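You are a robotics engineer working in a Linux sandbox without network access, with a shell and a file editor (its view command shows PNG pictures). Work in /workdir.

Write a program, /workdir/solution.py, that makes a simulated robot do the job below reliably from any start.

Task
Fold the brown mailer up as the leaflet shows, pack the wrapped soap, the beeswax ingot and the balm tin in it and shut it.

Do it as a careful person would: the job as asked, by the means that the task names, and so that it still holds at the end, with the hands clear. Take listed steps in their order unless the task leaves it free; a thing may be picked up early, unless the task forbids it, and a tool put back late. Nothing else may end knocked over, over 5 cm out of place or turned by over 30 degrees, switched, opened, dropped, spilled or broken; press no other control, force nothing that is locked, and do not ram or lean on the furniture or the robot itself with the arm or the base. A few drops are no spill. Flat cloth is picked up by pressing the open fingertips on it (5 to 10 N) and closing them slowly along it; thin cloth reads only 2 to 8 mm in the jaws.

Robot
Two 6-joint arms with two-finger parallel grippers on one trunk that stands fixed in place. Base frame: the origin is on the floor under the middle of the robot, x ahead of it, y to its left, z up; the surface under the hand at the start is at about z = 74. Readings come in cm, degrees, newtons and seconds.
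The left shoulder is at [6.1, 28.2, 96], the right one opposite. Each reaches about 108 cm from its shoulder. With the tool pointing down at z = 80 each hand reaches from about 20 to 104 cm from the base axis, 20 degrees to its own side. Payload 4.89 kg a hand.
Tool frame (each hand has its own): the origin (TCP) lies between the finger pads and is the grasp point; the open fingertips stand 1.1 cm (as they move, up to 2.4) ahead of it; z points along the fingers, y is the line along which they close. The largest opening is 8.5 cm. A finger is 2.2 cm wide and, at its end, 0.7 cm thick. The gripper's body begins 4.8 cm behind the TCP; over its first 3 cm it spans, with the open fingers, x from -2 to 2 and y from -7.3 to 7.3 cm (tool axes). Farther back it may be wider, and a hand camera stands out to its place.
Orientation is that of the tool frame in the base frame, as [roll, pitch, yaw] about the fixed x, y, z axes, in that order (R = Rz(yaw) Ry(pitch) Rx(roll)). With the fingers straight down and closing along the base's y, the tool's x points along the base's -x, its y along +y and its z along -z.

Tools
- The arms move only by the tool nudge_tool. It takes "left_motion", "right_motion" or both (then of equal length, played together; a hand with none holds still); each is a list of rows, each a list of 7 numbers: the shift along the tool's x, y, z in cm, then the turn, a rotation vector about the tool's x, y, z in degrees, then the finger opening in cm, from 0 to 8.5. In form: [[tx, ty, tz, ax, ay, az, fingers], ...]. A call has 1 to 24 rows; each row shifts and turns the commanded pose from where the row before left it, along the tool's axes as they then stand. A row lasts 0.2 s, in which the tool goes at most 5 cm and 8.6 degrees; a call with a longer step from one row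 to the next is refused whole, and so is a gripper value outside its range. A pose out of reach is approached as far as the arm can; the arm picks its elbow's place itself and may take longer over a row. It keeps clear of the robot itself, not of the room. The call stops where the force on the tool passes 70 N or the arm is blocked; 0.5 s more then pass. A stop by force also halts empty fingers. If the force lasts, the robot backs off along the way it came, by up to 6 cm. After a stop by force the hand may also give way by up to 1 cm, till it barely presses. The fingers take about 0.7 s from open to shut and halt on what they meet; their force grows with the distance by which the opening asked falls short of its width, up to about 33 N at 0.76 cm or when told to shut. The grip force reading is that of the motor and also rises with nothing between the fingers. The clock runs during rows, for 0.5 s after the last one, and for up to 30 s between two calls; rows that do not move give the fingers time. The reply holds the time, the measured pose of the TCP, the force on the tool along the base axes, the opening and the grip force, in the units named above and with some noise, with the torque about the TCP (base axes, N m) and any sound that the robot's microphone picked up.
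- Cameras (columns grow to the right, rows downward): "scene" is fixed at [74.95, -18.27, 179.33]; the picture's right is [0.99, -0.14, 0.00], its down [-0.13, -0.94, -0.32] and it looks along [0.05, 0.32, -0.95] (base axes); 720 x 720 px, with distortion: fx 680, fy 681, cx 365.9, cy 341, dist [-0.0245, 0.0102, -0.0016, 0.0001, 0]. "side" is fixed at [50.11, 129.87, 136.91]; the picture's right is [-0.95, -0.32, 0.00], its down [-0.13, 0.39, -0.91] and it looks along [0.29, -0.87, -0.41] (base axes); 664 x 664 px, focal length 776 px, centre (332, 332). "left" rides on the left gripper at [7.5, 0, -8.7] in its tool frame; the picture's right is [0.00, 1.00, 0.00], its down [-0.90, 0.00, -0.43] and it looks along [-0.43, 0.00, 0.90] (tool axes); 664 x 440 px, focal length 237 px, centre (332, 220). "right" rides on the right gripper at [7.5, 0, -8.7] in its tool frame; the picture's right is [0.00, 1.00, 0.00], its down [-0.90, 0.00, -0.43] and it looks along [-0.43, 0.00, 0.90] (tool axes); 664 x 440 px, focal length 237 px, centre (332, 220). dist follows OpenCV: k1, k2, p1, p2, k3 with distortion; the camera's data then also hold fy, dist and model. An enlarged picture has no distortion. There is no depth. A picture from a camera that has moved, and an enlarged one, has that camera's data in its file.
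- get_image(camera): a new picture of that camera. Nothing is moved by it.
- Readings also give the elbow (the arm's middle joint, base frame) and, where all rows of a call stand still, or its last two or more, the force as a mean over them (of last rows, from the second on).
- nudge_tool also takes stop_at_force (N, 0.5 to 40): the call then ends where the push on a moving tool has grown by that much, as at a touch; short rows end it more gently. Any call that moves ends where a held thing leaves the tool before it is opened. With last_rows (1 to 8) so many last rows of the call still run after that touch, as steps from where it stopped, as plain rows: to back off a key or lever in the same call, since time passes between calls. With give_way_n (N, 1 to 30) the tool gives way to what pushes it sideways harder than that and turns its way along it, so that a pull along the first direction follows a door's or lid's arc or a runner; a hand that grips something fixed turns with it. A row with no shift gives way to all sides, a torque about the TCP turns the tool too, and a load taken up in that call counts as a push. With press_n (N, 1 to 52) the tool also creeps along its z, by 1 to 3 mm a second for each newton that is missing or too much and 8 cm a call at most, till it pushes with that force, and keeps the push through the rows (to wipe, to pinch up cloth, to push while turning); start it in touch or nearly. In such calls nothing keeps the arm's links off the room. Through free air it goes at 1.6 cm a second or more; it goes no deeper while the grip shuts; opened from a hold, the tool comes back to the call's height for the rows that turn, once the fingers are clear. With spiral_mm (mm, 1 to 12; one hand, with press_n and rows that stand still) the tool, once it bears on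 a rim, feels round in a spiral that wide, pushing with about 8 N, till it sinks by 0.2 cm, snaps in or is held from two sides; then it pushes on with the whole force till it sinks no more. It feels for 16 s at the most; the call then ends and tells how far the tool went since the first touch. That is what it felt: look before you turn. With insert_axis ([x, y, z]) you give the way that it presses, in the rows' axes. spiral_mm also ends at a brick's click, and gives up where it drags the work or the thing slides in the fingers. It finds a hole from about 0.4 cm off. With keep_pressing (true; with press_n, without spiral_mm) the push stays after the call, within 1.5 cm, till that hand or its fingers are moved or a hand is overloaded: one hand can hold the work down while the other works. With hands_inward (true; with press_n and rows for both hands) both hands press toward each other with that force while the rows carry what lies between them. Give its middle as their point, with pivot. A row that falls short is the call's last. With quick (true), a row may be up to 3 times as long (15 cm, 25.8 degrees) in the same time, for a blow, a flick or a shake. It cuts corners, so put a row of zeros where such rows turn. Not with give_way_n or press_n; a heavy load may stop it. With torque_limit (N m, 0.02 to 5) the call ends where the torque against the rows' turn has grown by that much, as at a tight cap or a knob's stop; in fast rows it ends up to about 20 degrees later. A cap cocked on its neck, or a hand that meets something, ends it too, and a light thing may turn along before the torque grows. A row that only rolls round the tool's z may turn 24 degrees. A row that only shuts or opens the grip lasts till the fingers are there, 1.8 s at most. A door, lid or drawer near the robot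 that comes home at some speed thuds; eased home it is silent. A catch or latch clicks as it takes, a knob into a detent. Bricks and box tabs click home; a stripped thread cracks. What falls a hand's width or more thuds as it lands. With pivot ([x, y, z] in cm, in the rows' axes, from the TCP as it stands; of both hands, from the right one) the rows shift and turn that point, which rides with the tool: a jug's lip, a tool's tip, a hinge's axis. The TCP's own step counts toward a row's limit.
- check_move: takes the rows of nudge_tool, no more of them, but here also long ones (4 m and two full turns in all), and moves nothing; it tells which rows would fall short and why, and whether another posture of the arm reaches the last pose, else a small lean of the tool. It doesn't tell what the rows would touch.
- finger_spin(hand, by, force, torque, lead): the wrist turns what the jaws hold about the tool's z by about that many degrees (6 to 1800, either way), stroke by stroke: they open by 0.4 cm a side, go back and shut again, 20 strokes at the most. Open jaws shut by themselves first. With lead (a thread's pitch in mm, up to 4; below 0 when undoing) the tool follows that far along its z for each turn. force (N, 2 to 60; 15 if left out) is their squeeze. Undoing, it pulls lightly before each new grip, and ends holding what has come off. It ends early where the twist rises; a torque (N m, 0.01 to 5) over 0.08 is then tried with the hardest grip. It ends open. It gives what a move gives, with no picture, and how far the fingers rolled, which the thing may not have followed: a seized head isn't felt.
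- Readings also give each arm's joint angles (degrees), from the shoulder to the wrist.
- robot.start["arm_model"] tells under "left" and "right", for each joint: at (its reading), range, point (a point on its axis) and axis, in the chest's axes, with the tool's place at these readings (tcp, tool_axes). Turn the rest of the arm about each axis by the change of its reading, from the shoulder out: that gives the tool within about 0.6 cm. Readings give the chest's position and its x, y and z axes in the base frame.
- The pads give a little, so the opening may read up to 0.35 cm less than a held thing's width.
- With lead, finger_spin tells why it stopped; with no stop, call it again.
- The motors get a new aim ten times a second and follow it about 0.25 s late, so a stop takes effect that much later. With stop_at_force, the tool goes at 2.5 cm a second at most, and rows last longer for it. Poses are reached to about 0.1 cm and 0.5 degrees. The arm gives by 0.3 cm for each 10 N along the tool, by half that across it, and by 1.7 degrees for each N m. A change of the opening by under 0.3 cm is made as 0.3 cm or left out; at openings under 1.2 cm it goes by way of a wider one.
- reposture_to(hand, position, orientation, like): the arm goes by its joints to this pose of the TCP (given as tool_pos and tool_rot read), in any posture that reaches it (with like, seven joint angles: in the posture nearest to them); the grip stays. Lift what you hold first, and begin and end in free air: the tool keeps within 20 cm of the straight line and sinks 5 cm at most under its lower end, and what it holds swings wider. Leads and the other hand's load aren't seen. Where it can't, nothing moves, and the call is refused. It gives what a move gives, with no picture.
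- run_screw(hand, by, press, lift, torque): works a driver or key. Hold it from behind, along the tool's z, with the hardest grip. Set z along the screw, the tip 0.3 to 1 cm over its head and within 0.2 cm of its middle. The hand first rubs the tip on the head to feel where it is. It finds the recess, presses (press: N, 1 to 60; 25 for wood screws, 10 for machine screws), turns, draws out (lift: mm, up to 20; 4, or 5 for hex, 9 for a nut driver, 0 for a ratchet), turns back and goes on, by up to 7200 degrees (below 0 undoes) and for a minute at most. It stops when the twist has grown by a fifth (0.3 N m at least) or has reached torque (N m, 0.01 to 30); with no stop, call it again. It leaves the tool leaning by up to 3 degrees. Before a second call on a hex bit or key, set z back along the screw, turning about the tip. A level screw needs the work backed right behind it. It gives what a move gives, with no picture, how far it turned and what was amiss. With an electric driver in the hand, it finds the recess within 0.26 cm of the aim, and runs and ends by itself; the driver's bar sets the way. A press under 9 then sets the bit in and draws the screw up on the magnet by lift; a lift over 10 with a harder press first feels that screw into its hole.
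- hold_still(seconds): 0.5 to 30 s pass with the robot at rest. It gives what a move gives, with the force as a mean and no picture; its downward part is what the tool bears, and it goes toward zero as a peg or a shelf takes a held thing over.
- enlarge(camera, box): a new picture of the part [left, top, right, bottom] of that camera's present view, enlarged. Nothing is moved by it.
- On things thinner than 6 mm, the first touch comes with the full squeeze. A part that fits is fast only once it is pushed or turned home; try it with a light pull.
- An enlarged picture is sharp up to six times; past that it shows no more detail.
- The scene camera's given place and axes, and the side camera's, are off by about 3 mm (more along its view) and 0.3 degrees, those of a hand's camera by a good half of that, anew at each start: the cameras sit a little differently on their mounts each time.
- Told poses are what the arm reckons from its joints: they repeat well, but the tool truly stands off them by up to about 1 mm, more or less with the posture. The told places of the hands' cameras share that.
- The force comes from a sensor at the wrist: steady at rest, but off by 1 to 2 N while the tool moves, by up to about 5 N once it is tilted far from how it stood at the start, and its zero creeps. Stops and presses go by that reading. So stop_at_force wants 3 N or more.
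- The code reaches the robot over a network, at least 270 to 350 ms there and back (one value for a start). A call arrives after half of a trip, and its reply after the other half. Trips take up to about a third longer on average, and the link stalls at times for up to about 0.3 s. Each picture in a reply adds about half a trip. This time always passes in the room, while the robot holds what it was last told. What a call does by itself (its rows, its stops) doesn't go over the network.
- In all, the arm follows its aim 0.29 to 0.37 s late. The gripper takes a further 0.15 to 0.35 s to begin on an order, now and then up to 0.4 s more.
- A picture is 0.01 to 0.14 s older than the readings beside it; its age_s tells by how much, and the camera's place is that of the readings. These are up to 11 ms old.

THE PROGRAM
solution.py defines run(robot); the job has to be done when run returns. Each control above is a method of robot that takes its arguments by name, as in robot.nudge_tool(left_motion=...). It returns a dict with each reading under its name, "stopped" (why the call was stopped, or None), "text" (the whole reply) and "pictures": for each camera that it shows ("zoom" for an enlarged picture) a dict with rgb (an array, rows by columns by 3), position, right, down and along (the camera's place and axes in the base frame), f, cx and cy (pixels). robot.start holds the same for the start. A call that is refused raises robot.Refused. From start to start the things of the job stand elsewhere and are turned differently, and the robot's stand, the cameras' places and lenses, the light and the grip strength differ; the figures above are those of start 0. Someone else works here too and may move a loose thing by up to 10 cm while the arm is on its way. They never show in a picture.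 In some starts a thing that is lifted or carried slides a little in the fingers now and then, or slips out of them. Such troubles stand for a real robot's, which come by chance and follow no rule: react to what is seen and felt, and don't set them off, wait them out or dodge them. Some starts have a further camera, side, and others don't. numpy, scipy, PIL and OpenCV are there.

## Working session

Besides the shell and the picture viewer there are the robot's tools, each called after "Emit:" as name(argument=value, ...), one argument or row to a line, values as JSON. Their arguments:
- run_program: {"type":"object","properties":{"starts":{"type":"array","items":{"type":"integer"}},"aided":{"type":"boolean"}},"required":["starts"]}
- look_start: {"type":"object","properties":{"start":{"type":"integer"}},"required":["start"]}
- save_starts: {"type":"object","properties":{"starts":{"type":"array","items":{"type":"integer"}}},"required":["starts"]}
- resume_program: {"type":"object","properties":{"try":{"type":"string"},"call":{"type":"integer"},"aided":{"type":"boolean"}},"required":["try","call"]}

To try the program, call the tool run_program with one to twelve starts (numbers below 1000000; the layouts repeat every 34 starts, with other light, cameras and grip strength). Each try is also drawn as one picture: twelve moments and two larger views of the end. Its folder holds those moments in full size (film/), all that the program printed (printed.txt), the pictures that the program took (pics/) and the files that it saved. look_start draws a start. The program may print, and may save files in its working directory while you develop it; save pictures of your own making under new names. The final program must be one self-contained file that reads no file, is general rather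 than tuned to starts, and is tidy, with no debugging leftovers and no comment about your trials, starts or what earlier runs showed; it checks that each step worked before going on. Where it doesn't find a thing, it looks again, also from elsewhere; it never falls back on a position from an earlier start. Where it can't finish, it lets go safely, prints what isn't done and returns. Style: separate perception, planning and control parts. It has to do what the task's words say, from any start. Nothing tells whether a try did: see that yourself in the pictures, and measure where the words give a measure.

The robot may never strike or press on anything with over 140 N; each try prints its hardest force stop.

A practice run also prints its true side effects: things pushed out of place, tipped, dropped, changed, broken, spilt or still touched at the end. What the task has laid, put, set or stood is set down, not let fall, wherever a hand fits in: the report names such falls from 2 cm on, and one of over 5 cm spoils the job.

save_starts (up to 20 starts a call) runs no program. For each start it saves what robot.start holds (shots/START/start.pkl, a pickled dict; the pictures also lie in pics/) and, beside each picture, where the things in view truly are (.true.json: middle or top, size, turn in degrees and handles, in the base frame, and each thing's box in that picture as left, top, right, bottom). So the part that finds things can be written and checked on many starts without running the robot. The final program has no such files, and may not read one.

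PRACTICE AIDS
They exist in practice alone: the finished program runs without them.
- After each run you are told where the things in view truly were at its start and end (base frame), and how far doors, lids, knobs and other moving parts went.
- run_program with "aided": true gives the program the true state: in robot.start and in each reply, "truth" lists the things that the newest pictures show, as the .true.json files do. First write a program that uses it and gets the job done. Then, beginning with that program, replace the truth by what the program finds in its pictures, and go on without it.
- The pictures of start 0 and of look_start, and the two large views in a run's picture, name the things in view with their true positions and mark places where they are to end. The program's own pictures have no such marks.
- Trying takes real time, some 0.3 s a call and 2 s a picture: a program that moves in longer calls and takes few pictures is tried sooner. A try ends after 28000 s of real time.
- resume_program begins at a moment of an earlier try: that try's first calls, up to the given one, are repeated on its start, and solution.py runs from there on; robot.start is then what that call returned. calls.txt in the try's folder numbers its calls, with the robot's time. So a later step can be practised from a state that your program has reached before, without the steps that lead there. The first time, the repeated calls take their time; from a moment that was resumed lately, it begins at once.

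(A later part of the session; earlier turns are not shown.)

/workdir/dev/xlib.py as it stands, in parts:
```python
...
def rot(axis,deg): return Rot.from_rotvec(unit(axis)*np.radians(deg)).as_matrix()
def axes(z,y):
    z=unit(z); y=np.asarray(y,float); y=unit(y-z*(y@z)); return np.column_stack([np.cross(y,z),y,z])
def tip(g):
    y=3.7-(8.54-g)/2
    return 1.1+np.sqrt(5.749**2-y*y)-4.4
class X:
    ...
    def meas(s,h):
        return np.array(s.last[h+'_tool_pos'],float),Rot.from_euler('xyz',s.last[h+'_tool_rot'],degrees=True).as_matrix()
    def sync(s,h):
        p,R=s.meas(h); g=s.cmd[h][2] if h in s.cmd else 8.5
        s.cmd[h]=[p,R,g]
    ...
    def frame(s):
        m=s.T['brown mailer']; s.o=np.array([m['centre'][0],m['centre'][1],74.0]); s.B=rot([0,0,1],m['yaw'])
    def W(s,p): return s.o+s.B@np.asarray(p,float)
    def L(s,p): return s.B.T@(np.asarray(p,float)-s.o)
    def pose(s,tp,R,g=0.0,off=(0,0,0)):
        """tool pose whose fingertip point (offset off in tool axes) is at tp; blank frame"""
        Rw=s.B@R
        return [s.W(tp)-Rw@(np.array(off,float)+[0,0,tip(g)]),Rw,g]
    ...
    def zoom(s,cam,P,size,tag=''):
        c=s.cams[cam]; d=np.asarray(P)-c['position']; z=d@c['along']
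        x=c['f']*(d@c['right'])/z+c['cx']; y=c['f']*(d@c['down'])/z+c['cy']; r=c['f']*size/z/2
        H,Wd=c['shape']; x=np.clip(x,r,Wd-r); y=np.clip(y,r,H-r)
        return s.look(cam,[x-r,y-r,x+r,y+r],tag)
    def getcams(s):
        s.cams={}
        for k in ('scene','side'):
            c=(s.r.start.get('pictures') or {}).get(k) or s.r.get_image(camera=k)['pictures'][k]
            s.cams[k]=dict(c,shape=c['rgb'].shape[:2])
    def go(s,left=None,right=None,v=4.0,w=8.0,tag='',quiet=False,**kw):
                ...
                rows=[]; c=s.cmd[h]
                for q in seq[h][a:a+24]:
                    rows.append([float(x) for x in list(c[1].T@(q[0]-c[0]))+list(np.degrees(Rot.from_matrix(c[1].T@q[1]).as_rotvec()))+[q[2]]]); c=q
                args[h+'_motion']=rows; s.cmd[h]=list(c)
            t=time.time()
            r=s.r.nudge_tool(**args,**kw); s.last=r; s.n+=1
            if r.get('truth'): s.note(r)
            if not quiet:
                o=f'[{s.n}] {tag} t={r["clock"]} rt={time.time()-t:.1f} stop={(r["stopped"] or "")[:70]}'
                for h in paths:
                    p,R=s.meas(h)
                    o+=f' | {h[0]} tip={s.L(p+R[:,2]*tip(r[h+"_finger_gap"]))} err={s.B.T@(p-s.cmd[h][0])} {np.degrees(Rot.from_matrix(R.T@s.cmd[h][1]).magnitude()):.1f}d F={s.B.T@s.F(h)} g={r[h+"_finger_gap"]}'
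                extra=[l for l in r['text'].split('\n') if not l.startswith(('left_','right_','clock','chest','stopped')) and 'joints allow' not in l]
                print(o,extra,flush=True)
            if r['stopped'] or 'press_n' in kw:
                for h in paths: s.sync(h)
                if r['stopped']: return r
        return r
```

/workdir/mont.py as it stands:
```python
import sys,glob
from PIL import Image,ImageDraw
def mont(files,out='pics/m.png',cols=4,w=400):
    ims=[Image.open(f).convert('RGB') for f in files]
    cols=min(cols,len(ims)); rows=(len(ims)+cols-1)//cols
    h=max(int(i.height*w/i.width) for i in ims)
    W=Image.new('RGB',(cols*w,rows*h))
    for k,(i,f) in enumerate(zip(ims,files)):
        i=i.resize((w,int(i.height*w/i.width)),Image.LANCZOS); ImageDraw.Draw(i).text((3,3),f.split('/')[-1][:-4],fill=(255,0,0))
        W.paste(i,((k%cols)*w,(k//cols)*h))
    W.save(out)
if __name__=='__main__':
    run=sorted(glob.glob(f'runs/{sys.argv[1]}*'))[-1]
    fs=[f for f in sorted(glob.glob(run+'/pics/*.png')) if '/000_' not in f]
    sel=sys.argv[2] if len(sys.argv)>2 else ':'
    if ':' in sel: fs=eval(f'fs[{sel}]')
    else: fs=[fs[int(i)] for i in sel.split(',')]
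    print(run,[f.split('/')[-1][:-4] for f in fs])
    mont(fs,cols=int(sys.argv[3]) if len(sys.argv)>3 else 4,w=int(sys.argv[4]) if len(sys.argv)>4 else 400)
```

```bash
cd /workdir; head -30 runs/005_start33/printed.txt | cut -c1-260 | sed 's/stop=stopped in row/ST/; s/(right hand): the force on the tool changed by as mu*c*h*//'; python3 mont.py 005 0:6 3 500
```

```text
[1] up t=3.5 rt=5.9 stop= | l tip=[-5.97 -0.04 11.97] err=[ 0.04 -0.04 -0.02] 0.3d F=[-0.26  0.47  0.  ] g=0.0 | r tip=[26.98 -8.03 10.08] err=[-0.03 -0.02  0.08] 0.3d F=[0.17 0.22 0.2 ] g=0.0 []
[3] closed [0, 1, 0] 0 t=8.7 rt=6.8 ST 14  | r tip=[27.94 -8.01 -0.08] err=[-0.07 -0.01  0.42] 0.2d F=[-0.47 -0.26  0.7 ] g=0.0 []
[5] closed [0, 1, 0] 15 t=13.6 rt=6.6 ST 14  | r tip=[28.02 -8.03  0.03] err=[ 0.02 -0.04  0.53] 0.2d F=[-0.27  0.57  1.2 ] g=0.0 []
[7] closed [0, 1, 0] 30 t=18.4 rt=6.2 ST 13  | r tip=[28.01 -7.97  0.16] err=[0.02 0.03 0.65] 0.2d F=[0.62 1.49 0.7 ] g=0.0 []
[9] closed [0, 1, 0] 45 t=22.8 rt=4.7 ST 11  | r tip=[28.02 -8.01  0.28] err=[ 0.03 -0.01  0.78] 0.1d F=[0.14 1.33 0.6 ] g=0.0 []
[11] closed [1, 0, 0] 15 t=28.2 rt=6.5 ST 13  | r tip=[28.  -8.   0.2] err=[ 0.01 -0.    0.7 ] 0.2d F=[ 0.4  -0.76  1.3 ] g=0.0 []
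[13] closed [1, 0, 0] 30 t=32.5 rt=5.5 ST 11  | r tip=[28.03 -8.07  0.47] err=[ 0.03 -0.07  0.97] 0.3d F=[-0.11  0.09  1.4 ] g=0.0 []
[15] closed [1, 0, 0] 45 t=36.5 rt=6.4 ST 9  | r tip=[27.97 -7.96  0.72] err=[-0.04  0.05  1.22] 0.3d F=[ 0.14 -0.29  1.9 ] g=0.0 []
[18] open 8 t=43.5 rt=7.6 ST 14  | r tip=[24.76 -8.02  0.6 ] err=[-0.03 -0.02  0.5 ] 0.2d F=[-0.86 -0.41  1.2 ] g=8.51 []
pad edge [28.97 -8.04  0.  ]
[19] LOOK  t=43.5 ([73.3, 28.8, 74.1], -97.0, 0) {}
[21] open 25 t=48.9 rt=6.0 ST 13  | r tip=[25.07 -8.04  1.94] err=[-0.08 -0.04  0.64] 0.3d F=[-0.2   0.78  2.  ] g=8.51 []
pad edge [28.92 -8.02  0.14]
[22] LOOK  t=48.9 ([73.3, 28.8, 74.1], -97.0, 0) {}
[24] open 45 t=53.9 rt=6.7 ST 11  | r tip=[26.08 -7.96  3.34] err=[0.09 0.04 0.85] 0.2d F=[-0.26  1.28  1.4 ] g=8.48 []
pad edge [29.09 -7.96  0.36]
[25] LOOK  t=53.9 ([73.3, 28.8, 74.1], -97.0, 0) {}
[26] to front t=59.2 rt=8.4 stop= | r tip=[ 5.93 -9.84  1.69] err=[-0.07 -0.05  0.09] 0.2d F=[-0.42 -0.66 -0.1 ] g=8.51 []
[27] near t=60.8 rt=4.2 stop= | l tip=[-6.   -0.04  1.28] err=[ 0.01 -0.05 -0.01] 0.2d F=[-0.6  -0.07  0.4 ] g=0.0 []
[28] touch t=63.0 rt=4.9 ST 7 (left hand): the force on the tool changed by as much | l tip=[-5.93  0.01  0.73] err=[0.08 0.   1.24] 0.3d F=[-0.18  1.49  1.1 ] g=0.0 []
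[29] press t=64.7 rt=5.9 stop= | l tip=[-5.92  0.02  0.69] err=[ 0.01  0.   -0.04] 0.1d F=[-2.19 -1.88 11.7 ] g=0.0 []
[30] down t=66.1 rt=5.5 stop= | r tip=[ 6.01 -9.9   0.74] err=[ 0.01 -0.11  0.09] 0.2d F=[-0.53 -0.57  0.4 ] g=8.51 []
[31] edge t=70.0 rt=13.8 stop= | r tip=[ 5.94 -8.4   0.86] err=[-0.05 -0.1   0.21] 0.2d F=[-0.69 -1.8   1.2 ] g=8.51 []
edge at [  5.93 -12.61   0.27]
[32] lift t=72.3 rt=9.4 stop= | r tip=[ 5.99 -7.97  2.73] err=[-0.   -0.01  0.16] 0.2d F=[-0.76 -0.4  -0.3 ] g=8.51 []
[33] LOOK held 20 t=72.3 ([73.3, 28.8, 74.1], -97.0, 0) {}
[34] 45 t=74.7 rt=7.7 stop= | r tip=[ 5.98 -6.55  4.08] err=[-0.02 -0.09  0.15] 0.2d F=[-0.52  0.14 -0.1 ] g=8.51 []
[35] LOOK held 45 t=74.7 ([73.3, 28.8, 74.1], -97.0, 0) {}
[36] release t=77.5 rt=8.8 stop= | r tip=[  5.98 -10.36   1.25] err=[-0.01 -0.07  0.15] 0.2d F=[ 0.11 -0.09  0.3 ] g=8.51 []
[37] LOOK free t=77.5 ([73.3, 28.8, 74.1], -97.0, 0) {}
runs/005_start33 ['025_zoom', '029_zoom', '033_zoom', '044_zoom', '046_zoom', '049_zoom']
```

View /workdir/pics/m.png

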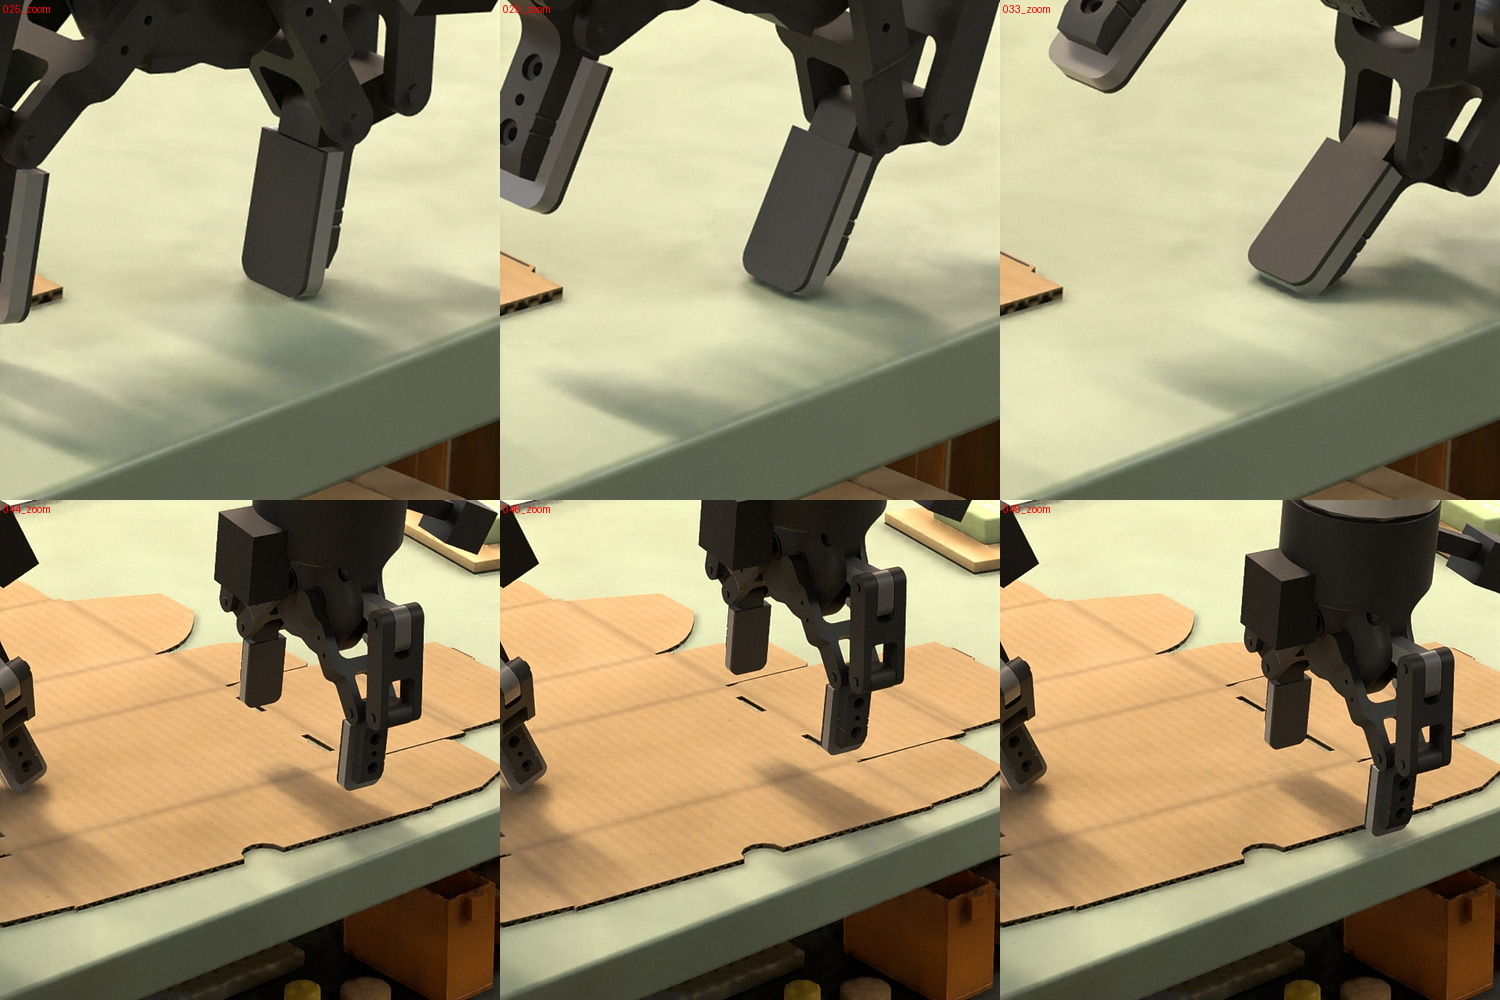

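```bash
cd /workdir/dev; python3 - <<'EOF'
s=open('xlib.py').read()
s=s.replace("""            if r['stopped'] or 'press_n' in kw:
                for h in paths: s.sync(h)
                if r['stopped']: return r""","""            if 'press_n' in kw:
                for h in paths: s.sync(h)
            elif r['stopped']:
                for h in paths:
                    p=s.meas(h)[0]; pts=[c0[h]]+seq[h][a:a+24]; best=None
                    for q0,q1 in zip(pts,pts[1:]):
                        d=q1[0]-q0[0]; f=np.clip((p-q0[0])@d/(d@d+1e-12),0,1); e=np.linalg.norm(q0[0]+f*d-p)
                        if best is None or e<best[0]: best=(e,[q0[0]+f*d,q0[1]@Rot.from_rotvec(f*Rot.from_matrix(q0[1].T@q1[1]).as_rotvec()).as_matrix(),q1[2]])
                    s.cmd[h]=best[1]
            if r['stopped']: return r""")
s=s.replace("""            args={}
""","""            args={}; c0={h:s.cmd[h] for h in paths}
""")
s=s.replace("""stop={(r["stopped"] or "")[:70]}'""","""{(r["stopped"] or "").replace("the force on the tool changed by as much as was asked; the commanded pose now lies on the row","touch")[:70]}'""")
s+='''
    def pt(s,h,off=(0,0,0)):
        p,R=s.meas(h); return s.L(p+R@(np.array(off,float)+[0,0,tip(s.last[h+'_finger_gap'])]))
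def S(a): return np.sin(np.radians(a))
def C(a): return np.cos(np.radians(a))
'''
open('xlib.py','w').write(s)
EOF
cat > e3.py <<'EOF'
def run(robot):
    x=X(robot); x.getcams(); x.frame()
    var={-97:0,-84:1,-78:2,-77:3}[int(x.T['brown mailer']['yaw'])]
    RL=rot([0,1,0],-25)@axes([0,0,-1],[0,1,0])
    if var==0: tl=4; RR=rot([1,0,0],tl)@axes([0,0,-1],[0,-1,0]); off=(0,4.25,0); g=8.5
    if var==1: tl=0; RR=axes([0,0,-1],[-1,0,0]); off=(-1.1,0,0); g=0
    if var==2: tl=12; RR=rot([1,0,0],tl)@axes([0,0,-1],[0,-1,0]); off=(0,4.25,0); g=8.5
    if var==3: tl=0; RR=axes([0,0,-1],[0,-1,0]); off=(0,-0.55,0); g=0
    P=lambda v,w: x.pose([6,v,w],RR,g,off)
    x.go(left=[x.pose([-6,0,10],RL,0),x.pose([-6,0,1.5],RL,0)],right=[P(-13.8,10),P(-13.8,0.9)],tag='up')
    x.go(left=[x.pose([-6,0,-0.5],RL,0)],v=0.25,stop_at_force=5,tag='touch')
    x.go(left=[x.cmd['left']]*3,press_n=15,keep_pressing=True,tag='press')
    x.go(right=[P(-13.8,-0.5)],v=0.2,stop_at_force=3,tag='table')
    z0=x.pt('right',off)[2]; print('z0',z0)
    for v in np.arange(-13.4,-12.55,0.1):
        x.go(right=[P(v,z0-0.05)],quiet=True)
        F=x.B.T@x.F('right'); print(f'cmd {v:.2f}',x.pt('right',off),F)
        if F[1]<-4.5: break
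    e=x.pt('right',off)
    x.zoom('side',x.W([6,-13,1]),8,'at edge')
    Lr=-6.4-v
    def arc(th):
        if th<=80:
            d=0.15+1.4*np.clip((th-15)/40,0,1)
            return P(-6.4-Lr*C(th)-0.15*S(th)+d*S(tl),z0+0.15+Lr*S(th)-d)
        return P(-6.4-5.2*C(th)-0.15*S(th),0.15+5.2*S(th)-0.15*C(th))
    x.go(right=[arc(t) for t in (0,1,2,3)],tag='lift')
    x.zoom('side',x.W([6,-13,1]),12,'held 3')
    x.go(right=[arc(t) for t in (5,7,10,15,20)],tag='lift')
    x.zoom('side',x.W([3,-8,3]),25,'held 20')
    if x.T['brown mailer front wall']['now']<5: return
    x.go(right=[arc(t) for t in (25,30,35,40,45)],tag='45')
    x.zoom('side',x.W([3,-8,3]),25,'held 45')
    x.go(right=[P(-14.5,3),P(-14.5,0.5)],v=1,tag='release')
    x.zoom('side',x.W([3,-8,3]),25,'free')
    for top in (90,110,130,150):
        a=x.T['brown mailer front wall']['now']
        if a<5: return
        x.go(right=[arc(t) for t in np.arange(max(0,a-10),top+0.1,10)]+[arc(top)]*3,tag=f'to {top}')
        x.zoom('side',x.W([3,-8,3]),25,f'held {top}')
        x.go(right=[arc(t) for t in np.arange(top,59,-15)]+[P(-14.5,4)],v=3,tag='release')
        x.zoom('side',x.W([3,-8,3]),25,'free')
    r=robot.hold_still(seconds=10)
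    x.zoom('side',x.W([3,-8,3]),25,'10 s later')
EOF
cat xlib.py e3.py > ../solution.py
```

```text
(no output)
```

Emit:
run_program(
  starts=[33,5,21,30],
  aided=true,
)

```text
start 33: the program ran to its end; ended at 22 s after 15 calls; force stops 0; side effects: order box is still touched; picture: runs/006_start33/film.png
truly, at the start (base frame, cm): brown mailer middle [73.3, 28.8, 74.1], turned -97.0 degrees; wrapped soap middle [89.6, -13.8, 75.8], turned -15.0 degrees; brown mailer inside top [73.7, 28.8, 74.3], turned -97.0 degrees; beeswax ingot middle [87.5, -21.7, 75.7], turned -15.0 degrees; balm tin middle [85.5, -29.7, 75.7], turned -15.0 degrees; brown mailer front wall middle [63.6, 30.0, 74.1], turned to 0.0 degrees (shut 90.0, open 0.0); brown mailer right front ear middle [62.2, 17.2, 74.1], turned to -0.0 degrees (shut 90.0, open 0.0); brown mailer right outer wall middle [71.7, 15.2, 74.1], turned to 0.0 degrees (shut 90.0, open 0.0); brown mailer right wall top middle [71.3, 11.5, 74.1], turned to 0.0 degrees (shut 90.0, open 0.0); brown mailer back wall middle [83.0, 27.7, 74.1], turned to -0.0 degrees (shut 90.0, open 0.0); brown mailer right inner wall middle [70.8, 7.8, 74.1], turned to 0.0 degrees (shut 90.0, open 0.0); brown mailer left front ear middle [65.2, 42.8, 74.1], turned to -0.0 degrees (shut 90.0, open 0.0); brown mailer right back ear middle [81.4, 14.9, 74.1], turned to 0.0 degrees (shut 90.0, open 0.0); brown mailer left outer wall middle [74.9, 42.5, 74.1], turned to 0.0 degrees (shut 90.0, open 0.0); brown mailer left wall top middle [75.3, 46.2, 74.1], turned to 0.0 degrees (shut 90.0, open 0.0); brown mailer left back ear middle [84.4, 40.5, 74.1], turned to 0.0 degrees (shut 90.0, open 0.0)
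truly, at the end (base frame, cm): brown mailer middle [73.4, 28.8, 74.1], turned -96.0 degrees; wrapped soap middle [89.6, -13.8, 75.8], turned -15.0 degrees; brown mailer inside top [73.8, 28.7, 74.3], turned -96.0 degrees; beeswax ingot middle [87.5, -21.7, 75.7], turned -15.0 degrees; balm tin middle [85.5, -29.7, 75.7], turned -15.0 degrees; brown mailer front wall middle [63.7, 29.9, 74.2], turned to 0.9 degrees (shut 90.0, open 0.0); brown mailer left outer wall middle [74.9, 42.4, 74.1], turned to 0.0 degrees (shut 90.0, open 0.0); brown mailer right front ear middle [62.3, 17.1, 74.2], turned to -0.0 degrees (shut 90.0, open 0.0); brown mailer left wall top middle [75.3, 46.1, 74.2], turned to -0.0 degrees (shut 90.0, open 0.0); brown mailer left back ear middle [84.4, 40.5, 74.1], turned to 0.0 degrees (shut 90.0, open 0.0); brown mailer left front ear middle [65.2, 42.7, 74.2], turned to 0.0 degrees (shut 90.0, open 0.0); brown mailer right outer wall middle [71.8, 15.1, 74.2], turned to 0.0 degrees (shut 90.0, open 0.0); brown mailer back wall middle [83.1, 27.7, 74.1], turned to 0.0 degrees (shut 90.0, open 0.0); brown mailer left inner wall middle [75.8, 49.8, 74.2], turned to -0.0 degrees (shut 90.0, open 0.0); brown mailer right wall top middle [71.4, 11.4, 74.2], turned to -0.0 degrees (shut 90.0, open 0.0); brown mailer right inner wall middle [71.0, 7.7, 74.2], turned to -0.0 degrees (shut 90.0, open 0.0)
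truly, parts that move: brown mailer front wall turns from 90 (shut) to 0 (open) degrees: 0 at the start, 0 to 1.8 on the way, 0.9 at the end; brown mailer right front ear turns from 90 (shut) to 0 (open) degrees: -0 at the start, -0 to -0 on the way, -0 at the end; brown mailer right outer wall turns from 90 (shut) to 0 (open) degrees: 0 at the start, 0 to 0 on the way, 0 at the end; brown mailer right wall top turns from 90 (shut) to 0 (open) degrees: 0 at the start, 0 to 0 on the way, -0 at the end; brown mailer back wall turns from 90 (shut) to 0 (open) degrees: -0 at the start, -0 to -0 on the way, 0 at the end; brown mailer right inner wall turns from 90 (shut) to 0 (open) degrees: 0 at the start, 0 to 0 on the way, -0 at the end; brown mailer left front ear turns from 90 (shut) to 0 (open) degrees: -0 at the start, -0 to -0 on the way, 0 at the end; brown mailer right back ear turns from 90 (shut) to 0 (open) degrees: 0 at the start, 0 to 0 on the way, 0 at the end
[1] up t=4.3 rt=6.8  | l tip=[-5.99  0.04  1.54] err=[0.01 0.04 0.04] 0.3d F=[-0.27 -0.24 -0.2 ] g=0.0 | r tip=[ 5.96 -9.65  1.3 ] err=[-0.04 -0.09  0.1 ] 0.1d F=[ 0.02 -0.2   0.1 ] g=8.51 []
[2] touch t=6.2 rt=4.0 stopped in row 6 (left hand): touch's line, as far along as the tool g | l tip=[-5.99  0.02  0.75] err=[-0.    0.01  1.25] 0.3d F=[-0.52  0.94  0.9 ] g=0.0 []
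[3] press t=7.7 rt=5.8  | l tip=[-5.98  0.05  0.7 ] err=[ 0.03  0.04 -0.04] 0.4d F=[-5.75 -2.42 13.9 ] g=0.0 []
[4] table t=10.1 rt=6.5 stopped in row 7 (right hand): touch's line, as far along as the tool  | r tip=[ 5.99 -9.66  0.23] err=[-0.01 -0.09  0.43] 0.2d F=[ 0.01 -0.1   0.7 ] g=8.51 []
z0 -0.059169726710123875
cmd -13.40 [  6.05 -13.5   -0.07] [-0.26 -1.14  1.5 ]
cmd -13.30 [  6.05 -13.41  -0.06] [-0.18 -1.84  2.6 ]
cmd -13.20 [  6.01 -13.34  -0.06] [-0.29 -1.75  2.9 ]
cmd -13.10 [  6.01 -13.2   -0.08] [-0.43 -2.27  2.4 ]
cmd -13.00 [  6.01 -13.1   -0.05] [-0.48 -1.87  2.4 ]
cmd -12.90 [  6.01 -13.03  -0.06] [ 1.6  -4.84  2.6 ]
[11] LOOK at edge t=16.9 ([73.4, 28.8, 74.1], -97.0, 0) {}
[12] lift t=19.1 rt=5.2  | r tip=[ 5.97 -8.77  0.52] err=[-0.03 -0.12 -0.06] 0.2d F=[ 0.61 -2.54 -0.9 ] g=8.51 []
[13] LOOK held 3 t=19.1 ([73.4, 28.8, 74.1], -96.0, 0) {'front wall': 1.2}
[14] lift t=21.4 rt=5.0  | r tip=[ 5.96 -8.34  2.28] err=[-0.04 -0.04 -0.01] 0.2d F=[-0.05 -0.41 -0.5 ] g=8.51 []
[15] LOOK held 20 t=21.4 ([73.4, 28.8, 74.1], -96.0, 0) {'front wall': 0.9}

start 5: the program ran to its end; ended at 25 s after 17 calls; force stops 0; side effects: order box is still touched; picture: runs/006_start5/film.png
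truly, at the start (base frame, cm): brown mailer middle [75.2, 28.6, 74.1], turned -84.0 degrees; wrapped soap middle [81.5, -13.9, 75.8], turned -75.0 degrees; brown mailer inside top [75.6, 28.6, 74.3], turned -84.0 degrees; beeswax ingot middle [73.6, -16.0, 75.7], turned -75.0 degrees; balm tin middle [65.7, -18.1, 75.7], turned -75.0 degrees; brown mailer left outer wall middle [73.9, 42.3, 74.1], turned to 0.0 degrees (shut 90.0, open 0.0); brown mailer left front ear middle [64.3, 40.5, 74.1], turned to -0.0 degrees (shut 90.0, open 0.0); brown mailer front wall middle [65.5, 27.6, 74.1], turned to 0.0 degrees (shut 90.0, open 0.0); brown mailer left wall top middle [73.5, 46.0, 74.1], turned to 0.0 degrees (shut 90.0, open 0.0); brown mailer left inner wall middle [73.1, 49.7, 74.1], turned to 0.0 degrees (shut 90.0, open 0.0); brown mailer left back ear middle [83.6, 42.3, 74.1], turned to 0.0 degrees (shut 90.0, open 0.0); brown mailer back wall middle [85.0, 29.5, 74.1], turned to -0.0 degrees (shut 90.0, open 0.0); order board middle [73.6, -16.0, 74.4], turned -75.0 degrees; brown mailer right front ear middle [66.8, 14.8, 74.1], turned to -0.0 degrees (shut 90.0, open 0.0); brown mailer right outer wall middle [76.5, 14.9, 74.1], turned to 0.0 degrees (shut 90.0, open 0.0); brown mailer left lid wing middle [93.5, 42.2, 74.1], turned to 0.0 degrees (shut 90.0, open 0.0)
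truly, at the end (base frame, cm): brown mailer middle [75.5, 28.5, 74.1], turned -84.0 degrees; wrapped soap middle [81.5, -13.9, 75.8], turned -75.0 degrees; brown mailer inside top [75.9, 28.6, 74.3], turned -84.0 degrees; beeswax ingot middle [73.6, -16.0, 75.7], turned -75.0 degrees; balm tin middle [65.7, -18.1, 75.7], turned -75.0 degrees; brown mailer left outer wall middle [73.9, 42.2, 74.1], turned to 0.0 degrees (shut 90.0, open 0.0); brown mailer front wall middle [65.7, 27.4, 74.2], turned to 1.0 degrees (shut 90.0, open 0.0); brown mailer right front ear middle [67.3, 14.6, 74.2], turned to 0.0 degrees (shut 90.0, open 0.0); brown mailer left wall top middle [73.5, 45.9, 74.2], turned to -0.0 degrees (shut 90.0, open 0.0); brown mailer left front ear middle [64.4, 40.2, 74.2], turned to 0.0 degrees (shut 90.0, open 0.0); brown mailer left back ear middle [83.6, 42.4, 74.2], turned to 0.0 degrees (shut 90.0, open 0.0); brown mailer back wall middle [85.2, 29.6, 74.1], turned to 0.0 degrees (shut 90.0, open 0.0); brown mailer left inner wall middle [73.1, 49.5, 74.2], turned to -0.0 degrees (shut 90.0, open 0.0); brown mailer right outer wall middle [77.0, 14.8, 74.2], turned to 0.0 degrees (shut 90.0, open 0.0); brown mailer right wall top middle [77.4, 11.1, 74.2], turned to -0.0 degrees (shut 90.0, open 0.0); brown mailer left lid wing middle [93.6, 42.3, 74.2], turned to 0.0 degrees (shut 90.0, open 0.0)
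truly, parts that move: brown mailer left outer wall turns from 90 (shut) to 0 (open) degrees: 0 at the start, 0 to 0 on the way, 0 at the end; brown mailer left front ear turns from 90 (shut) to 0 (open) degrees: -0 at the start, -0 to -0 on the way, 0 at the end; brown mailer front wall turns from 90 (shut) to 0 (open) degrees: 0 at the start, 0 to 1.9 on the way, 1 at the end; brown mailer left wall top turns from 90 (shut) to 0 (open) degrees: 0 at the start, 0 to 0 on the way, -0 at the end; brown mailer left inner wall turns from 90 (shut) to 0 (open) degrees: 0 at the start, 0 to 0 on the way, -0 at the end; brown mailer left back ear turns from 90 (shut) to 0 (open) degrees: 0 at the start, 0 to 0 on the way, 0 at the end; brown mailer back wall turns from 90 (shut) to 0 (open) degrees: -0 at the start, -0 to -0 on the way, 0 at the end; brown mailer right front ear turns from 90 (shut) to 0 (open) degrees: -0 at the start, -0 to -0 on the way, 0 at the end
[1] up t=3.7 rt=6.1  | l tip=[-5.99 -0.03  1.52] err=[ 0.01 -0.04  0.03] 0.1d F=[-0.48  1.16  0.6 ] g=0.0 | r tip=[  5.99 -14.94   0.92] err=[-0.02 -0.04  0.02] 0.1d F=[0.02 0.2  0.  ] g=0.0 []
[2] touch t=5.8 rt=4.3 stopped in row 6 (left hand): touch's line, as far along as the tool g | l tip=[-5.99 -0.05  0.71] err=[ 0.02 -0.06  1.22] 0.2d F=[0.42 1.16 1.6 ] g=0.0 []
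[3] press t=7.4 rt=6.4  | l tip=[-5.96 -0.02  0.67] err=[ 0.05 -0.03 -0.04] 0.4d F=[-4.29 -2.57 13.5 ] g=0.0 []
[4] table t=9.8 rt=7.0 stopped in row 7 (right hand): touch's line, as far along as the tool  | r tip=[  5.94 -15.01  -0.03] err=[-0.07 -0.11  0.47] 0.2d F=[-0.61 -0.04 -0.2 ] g=0.0 []
z0 -0.028745889742282316
cmd -13.40 [  5.96 -13.51  -0.05] [ 0.26 -1.33  1.7 ]
cmd -13.30 [  5.97 -13.41  -0.04] [-0.32 -1.17  2.3 ]
cmd -13.20 [  5.99 -13.24  -0.05] [-0.86  0.39  1.5 ]
cmd -13.10 [  5.96 -13.24  -0.05] [ 0.39 -1.05  2.4 ]
cmd -13.00 [  5.98 -13.11  -0.04] [-1.11 -1.99  1.7 ]
cmd -12.90 [  5.99 -13.09  -0.04] [ 0.65 -2.38  2.1 ]
cmd -12.80 [  6.01 -13.02  -0.05] [ 0.15 -4.34  2.4 ]
cmd -12.70 [  6.01 -12.87  -0.04] [ 0.62 -5.6   2.5 ]
[13] LOOK at edge t=19.5 ([75.4, 28.5, 74.1], -84.0, 0) {}
[14] lift t=21.8 rt=7.2  | r tip=[  6.04 -13.94   0.16] err=[ 0.04 -0.14 -0.14] 0.2d F=[ 0.64 -2.48 -1.1 ] g=0.0 []
[15] LOOK held 3 t=21.8 ([75.4, 28.5, 74.1], -84.0, 0) {'front wall': 1.9}
[16] lift t=24.3 rt=6.8  | r tip=[  6.01 -13.53   1.98] err=[ 0.01 -0.06  0.03] 0.2d F=[-0.18  0.22 -0.4 ] g=0.0 []
[17] LOOK held 20 t=24.3 ([75.5, 28.5, 74.1], -84.0, 0) {'front wall': 1.0}

start 21: the program ran to its end; ended at 24 s after 15 calls; force stops 0; side effects: order box is still touched; picture: runs/006_start21/film.png
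truly, at the start (base frame, cm): brown mailer middle [76.1, 22.8, 74.1], turned -78.0 degrees; wrapped soap middle [92.6, -16.5, 75.8], turned -87.0 degrees; brown mailer inside top [76.5, 22.9, 74.3], turned -78.0 degrees; beeswax ingot middle [84.5, -16.9, 75.7], turned -87.0 degrees; balm tin middle [76.3, -17.3, 75.7], turned -87.0 degrees; brown mailer left front ear middle [64.0, 33.5, 74.1], turned to -0.0 degrees (shut 90.0, open 0.0); brown mailer left outer wall middle [73.3, 36.3, 74.1], turned to 0.0 degrees (shut 90.0, open 0.0); brown mailer front wall middle [66.5, 20.8, 74.1], turned to 0.0 degrees (shut 90.0, open 0.0); brown mailer left wall top middle [72.5, 39.9, 74.1], turned to 0.0 degrees (shut 90.0, open 0.0); brown mailer left inner wall middle [71.8, 43.5, 74.1], turned to 0.0 degrees (shut 90.0, open 0.0); order board middle [84.5, -16.9, 74.4], turned -87.0 degrees; brown mailer left back ear middle [83.0, 37.4, 74.1], turned to 0.0 degrees (shut 90.0, open 0.0); brown mailer right front ear middle [69.2, 8.3, 74.1], turned to -0.0 degrees (shut 90.0, open 0.0); brown mailer back wall middle [85.7, 24.8, 74.1], turned to -0.0 degrees (shut 90.0, open 0.0)
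truly, at the end (base frame, cm): brown mailer middle [76.3, 22.7, 74.1], turned -78.0 degrees; wrapped soap middle [92.6, -16.5, 75.8], turned -87.0 degrees; brown mailer inside top [76.7, 22.8, 74.3], turned -78.0 degrees; beeswax ingot middle [84.5, -16.9, 75.7], turned -87.0 degrees; balm tin middle [76.3, -17.3, 75.7], turned -87.0 degrees; brown mailer front wall middle [66.8, 20.7, 74.2], turned to 0.9 degrees (shut 90.0, open 0.0); brown mailer left outer wall middle [73.4, 36.2, 74.1], turned to 0.0 degrees (shut 90.0, open 0.0); brown mailer right front ear middle [69.6, 8.1, 74.2], turned to 0.0 degrees (shut 90.0, open 0.0); brown mailer left wall top middle [72.6, 39.8, 74.2], turned to -0.0 degrees (shut 90.0, open 0.0); brown mailer left front ear middle [64.1, 33.3, 74.2], turned to 0.0 degrees (shut 90.0, open 0.0); brown mailer left back ear middle [83.0, 37.4, 74.2], turned to 0.0 degrees (shut 90.0, open 0.0); brown mailer back wall middle [85.9, 24.8, 74.1], turned to 0.0 degrees (shut 90.0, open 0.0); brown mailer right outer wall middle [79.2, 9.3, 74.2], turned to 0.0 degrees (shut 90.0, open 0.0); brown mailer left inner wall middle [71.8, 43.4, 74.2], turned to -0.0 degrees (shut 90.0, open 0.0); brown mailer right wall top middle [80.0, 5.6, 74.2], turned to 0.0 degrees (shut 90.0, open 0.0); brown mailer right inner wall middle [80.8, 2.1, 74.2], turned to 0.0 degrees (shut 90.0, open 0.0)
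truly, parts that move: brown mailer left front ear turns from 90 (shut) to 0 (open) degrees: -0 at the start, -0 to -0 on the way, 0 at the end; brown mailer left outer wall turns from 90 (shut) to 0 (open) degrees: 0 at the start, 0 to 0 on the way, 0 at the end; brown mailer front wall turns from 90 (shut) to 0 (open) degrees: 0 at the start, 0 to 1.5 on the way, 0.9 at the end; brown mailer left wall top turns from 90 (shut) to 0 (open) degrees: 0 at the start, 0 to 0 on the way, -0 at the end; brown mailer left inner wall turns from 90 (shut) to 0 (open) degrees: 0 at the start, 0 to 0 on the way, -0 at the end; brown mailer left back ear turns from 90 (shut) to 0 (open) degrees: 0 at the start, 0 to 0 on the way, 0 at the end; brown mailer right front ear turns from 90 (shut) to 0 (open) degrees: -0 at the start, -0 to -0 on the way, 0 at the end; brown mailer back wall turns from 90 (shut) to 0 (open) degrees: -0 at the start, -0 to -0 on the way, 0 at the end
[1] up t=4.1 rt=6.4  | l tip=[-6.    0.01  1.44] err=[ 0.    0.01 -0.05] 0.3d F=[-1.26 -0.14 -0.8 ] g=0.0 | r tip=[ 5.98 -9.64  1.82] err=[-0.02  0.01  0.02] 0.2d F=[ 0.59 -0.12 -0.4 ] g=8.53 []
[2] touch t=6.1 rt=4.2 stopped in row 6 (left hand): touch's line, as far along as the tool g | l tip=[-6.01  0.01  0.7 ] err=[-0.01  0.01  1.21] 0.3d F=[-1.26 -0.65  0.5 ] g=0.0 []
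[3] press t=7.7 rt=6.2  | l tip=[-5.91  0.05  0.66] err=[ 0.1   0.05 -0.04] 0.4d F=[-6.85 -3.86 13.1 ] g=0.0 []
[4] table t=10.1 rt=6.4 stopped in row 7 (right hand): touch's line, as far along as the tool  | r tip=[ 5.93 -9.7   0.92] err=[-0.07 -0.06  0.52] 0.1d F=[ 0.12  0.08 -0.2 ] g=8.53 []
z0 0.029342035333954186
cmd -13.40 [  5.99 -13.37   0.01] [ 0.14 -1.77  1.2 ]
cmd -13.30 [  5.96 -13.32   0.  ] [ 1.34 -1.41  1.9 ]
cmd -13.20 [  5.98 -13.17  -0.01] [ 0.11 -1.86  1.  ]
cmd -13.10 [  5.99 -13.11  -0.01] [ 0.16 -2.59  0.9 ]
cmd -13.00 [  5.97 -13.04   0.  ] [ 1.68 -4.14  0.6 ]
cmd -12.90 [  5.99 -12.99  -0.01] [ 2.42 -5.93  0.5 ]
[11] LOOK at edge t=18.2 ([76.2, 22.7, 74.1], -78.0, 0) {}
[12] lift t=20.6 rt=5.6  | r tip=[ 6.   -8.72  1.06] err=[-0.   -0.01 -0.21] 0.3d F=[ 1.63 -3.41 -1.4 ] g=8.53 []
[13] LOOK held 3 t=20.6 ([76.3, 22.7, 74.1], -78.0, 0) {'front wall': 1.5}
[14] lift t=23.1 rt=5.2  | r tip=[ 5.97 -8.3   2.87] err=[-0.03  0.04 -0.1 ] 0.2d F=[ 0.01 -0.41 -0.9 ] g=8.53 []
[15] LOOK held 20 t=23.1 ([76.3, 22.7, 74.1], -78.0, 0) {'front wall': 0.9}

start 30: the program ran to its end; ended at 24 s after 17 calls; force stops 0; side effects: order box is still touched; picture: runs/006_start30/film.png
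truly, at the start (base frame, cm): brown mailer middle [77.8, 24.2, 74.1], turned -77.0 degrees; wrapped soap middle [83.4, -10.7, 75.8], turned 15.0 degrees; brown mailer inside top [78.2, 24.3, 74.3], turned -77.0 degrees; beeswax ingot middle [85.5, -18.7, 75.7], turned 15.0 degrees; balm tin middle [87.6, -26.6, 75.7], turned 15.0 degrees; brown mailer left front ear middle [65.5, 34.6, 74.1], turned to -0.0 degrees (shut 90.0, open 0.0); brown mailer front wall middle [68.3, 22.0, 74.1], turned to 0.0 degrees (shut 90.0, open 0.0); brown mailer left outer wall middle [74.7, 37.6, 74.1], turned to 0.0 degrees (shut 90.0, open 0.0); brown mailer left wall top middle [73.8, 41.3, 74.1], turned to 0.0 degrees (shut 90.0, open 0.0); brown mailer left inner wall middle [73.0, 44.8, 74.1], turned to 0.0 degrees (shut 90.0, open 0.0); brown mailer right front ear middle [71.3, 9.5, 74.1], turned to -0.0 degrees (shut 90.0, open 0.0); brown mailer left back ear middle [84.3, 38.9, 74.1], turned to 0.0 degrees (shut 90.0, open 0.0); brown mailer back wall middle [87.4, 26.4, 74.1], turned to 0.0 degrees (shut 90.0, open 0.0); brown mailer right outer wall middle [80.9, 10.8, 74.1], turned to 0.0 degrees (shut 90.0, open 0.0); brown mailer right wall top middle [81.8, 7.2, 74.1], turned to 0.0 degrees (shut 90.0, open 0.0); order board middle [85.5, -18.7, 74.4], turned 15.0 degrees
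truly, at the end (base frame, cm): brown mailer middle [78.1, 24.1, 74.1], turned -76.0 degrees; wrapped soap middle [83.4, -10.7, 75.8], turned 15.0 degrees; brown mailer inside top [78.5, 24.2, 74.3], turned -76.0 degrees; beeswax ingot middle [85.5, -18.7, 75.7], turned 15.0 degrees; balm tin middle [87.6, -26.6, 75.7], turned 15.0 degrees; brown mailer left outer wall middle [74.8, 37.5, 74.1], turned to 0.0 degrees (shut 90.0, open 0.0); brown mailer front wall middle [68.6, 21.8, 74.2], turned to 0.6 degrees (shut 90.0, open 0.0); brown mailer right front ear middle [71.8, 9.3, 74.2], turned to 0.0 degrees (shut 90.0, open 0.0); brown mailer left wall top middle [73.9, 41.1, 74.2], turned to -0.0 degrees (shut 90.0, open 0.0); brown mailer left back ear middle [84.4, 39.0, 74.1], turned to 0.0 degrees (shut 90.0, open 0.0); brown mailer left front ear middle [65.6, 34.3, 74.2], turned to 0.0 degrees (shut 90.0, open 0.0); brown mailer back wall middle [87.6, 26.5, 74.1], turned to 0.0 degrees (shut 90.0, open 0.0); brown mailer left inner wall middle [73.0, 44.7, 74.2], turned to -0.0 degrees (shut 90.0, open 0.0); brown mailer right outer wall middle [81.4, 10.8, 74.1], turned to -0.0 degrees (shut 90.0, open 0.0); brown mailer right wall top middle [82.3, 7.2, 74.1], turned to 0.0 degrees (shut 90.0, open 0.0); brown mailer left lid wing middle [94.2, 40.2, 74.2], turned to 0.0 degrees (shut 90.0, open 0.0)
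truly, parts that move: brown mailer left front ear turns from 90 (shut) to 0 (open) degrees: -0 at the start, -0 to -0 on the way, 0 at the end; brown mailer front wall turns from 90 (shut) to 0 (open) degrees: 0 at the start, 0 to 2 on the way, 0.6 at the end; brown mailer left outer wall turns from 90 (shut) to 0 (open) degrees: 0 at the start, 0 to 0 on the way, 0 at the end; brown mailer left wall top turns from 90 (shut) to 0 (open) degrees: 0 at the start, 0 to 0 on the way, -0 at the end; brown mailer left inner wall turns from 90 (shut) to 0 (open) degrees: 0 at the start, 0 to 0 on the way, -0 at the end; brown mailer right front ear turns from 90 (shut) to 0 (open) degrees: -0 at the start, -0 to -0 on the way, 0 at the end; brown mailer left back ear turns from 90 (shut) to 0 (open) degrees: 0 at the start, 0 to 0 on the way, 0 at the end; brown mailer back wall turns from 90 (shut) to 0 (open) degrees: 0 at the start, 0 to 0 on the way, 0 at the end
[1] up t=4.0 rt=6.4  | l tip=[-5.98  0.02  1.56] err=[0.02 0.03 0.07] 0.1d F=[ 0.67 -0.67  1.2 ] g=0.0 | r tip=[  5.91 -14.37   1.  ] err=[-0.08 -0.02  0.1 ] 0.2d F=[0.24 0.15 0.1 ] g=0.0 []
[2] touch t=6.1 rt=4.3 stopped in row 6 (left hand): touch's line, as far along as the tool g | l tip=[-6.    0.02  0.69] err=[0.01 0.02 1.2 ] 0.1d F=[0.73 0.04 1.6 ] g=0.0 []
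[3] press t=7.6 rt=6.2  | l tip=[-5.96  0.04  0.65] err=[ 0.05  0.04 -0.04] 0.4d F=[-4.41 -2.68 13.9 ] g=0.0 []
[4] table t=10.0 rt=7.1 stopped in row 7 (right hand): touch's line, as far along as the tool  | r tip=[  5.88 -14.43  -0.08] err=[-0.12 -0.08  0.42] 0.2d F=[0.43 0.1  0.4 ] g=0.0 []
z0 -0.08067312472928734
cmd -13.40 [  5.87 -13.47  -0.04] [-0.56 -1.1   1.7 ]
cmd -13.30 [  5.95 -13.39  -0.05] [ 0.35 -2.03  2.8 ]
cmd -13.20 [  5.92 -13.35  -0.05] [ 0.67 -2.    2.8 ]
cmd -13.10 [  5.94 -13.19  -0.06] [ 0.56 -1.57  2.3 ]
cmd -13.00 [  5.92 -13.16  -0.06] [ 1.13 -2.21  2.  ]
cmd -12.90 [  5.91 -13.01  -0.06] [ 0.7  -2.73  2.  ]
cmd -12.80 [  5.91 -12.98  -0.06] [ 2.77 -4.44  2.8 ]
cmd -12.70 [  5.96 -12.9   -0.06] [ 2.71 -4.73  2.9 ]
[13] LOOK at edge t=19.1 ([78.0, 24.2, 74.1], -76.0, 0) {}
[14] lift t=21.3 rt=5.5  | r tip=[  5.97 -13.41   0.18] err=[-0.03 -0.15 -0.07] 0.4d F=[ 2.28 -3.91 -0.3 ] g=0.0 []
[15] LOOK held 3 t=21.3 ([78.1, 24.1, 74.1], -76.0, 0) {'front wall': 2.0}
[16] lift t=23.8 rt=6.4  | r tip=[  5.95 -12.95   1.93] err=[-0.04 -0.03  0.03] 0.2d F=[ 0.64 -0.35 -0.6 ] g=0.0 []
[17] LOOK held 20 t=23.8 ([78.1, 24.1, 74.1], -76.0, 0) {'front wall': 0.6}
```

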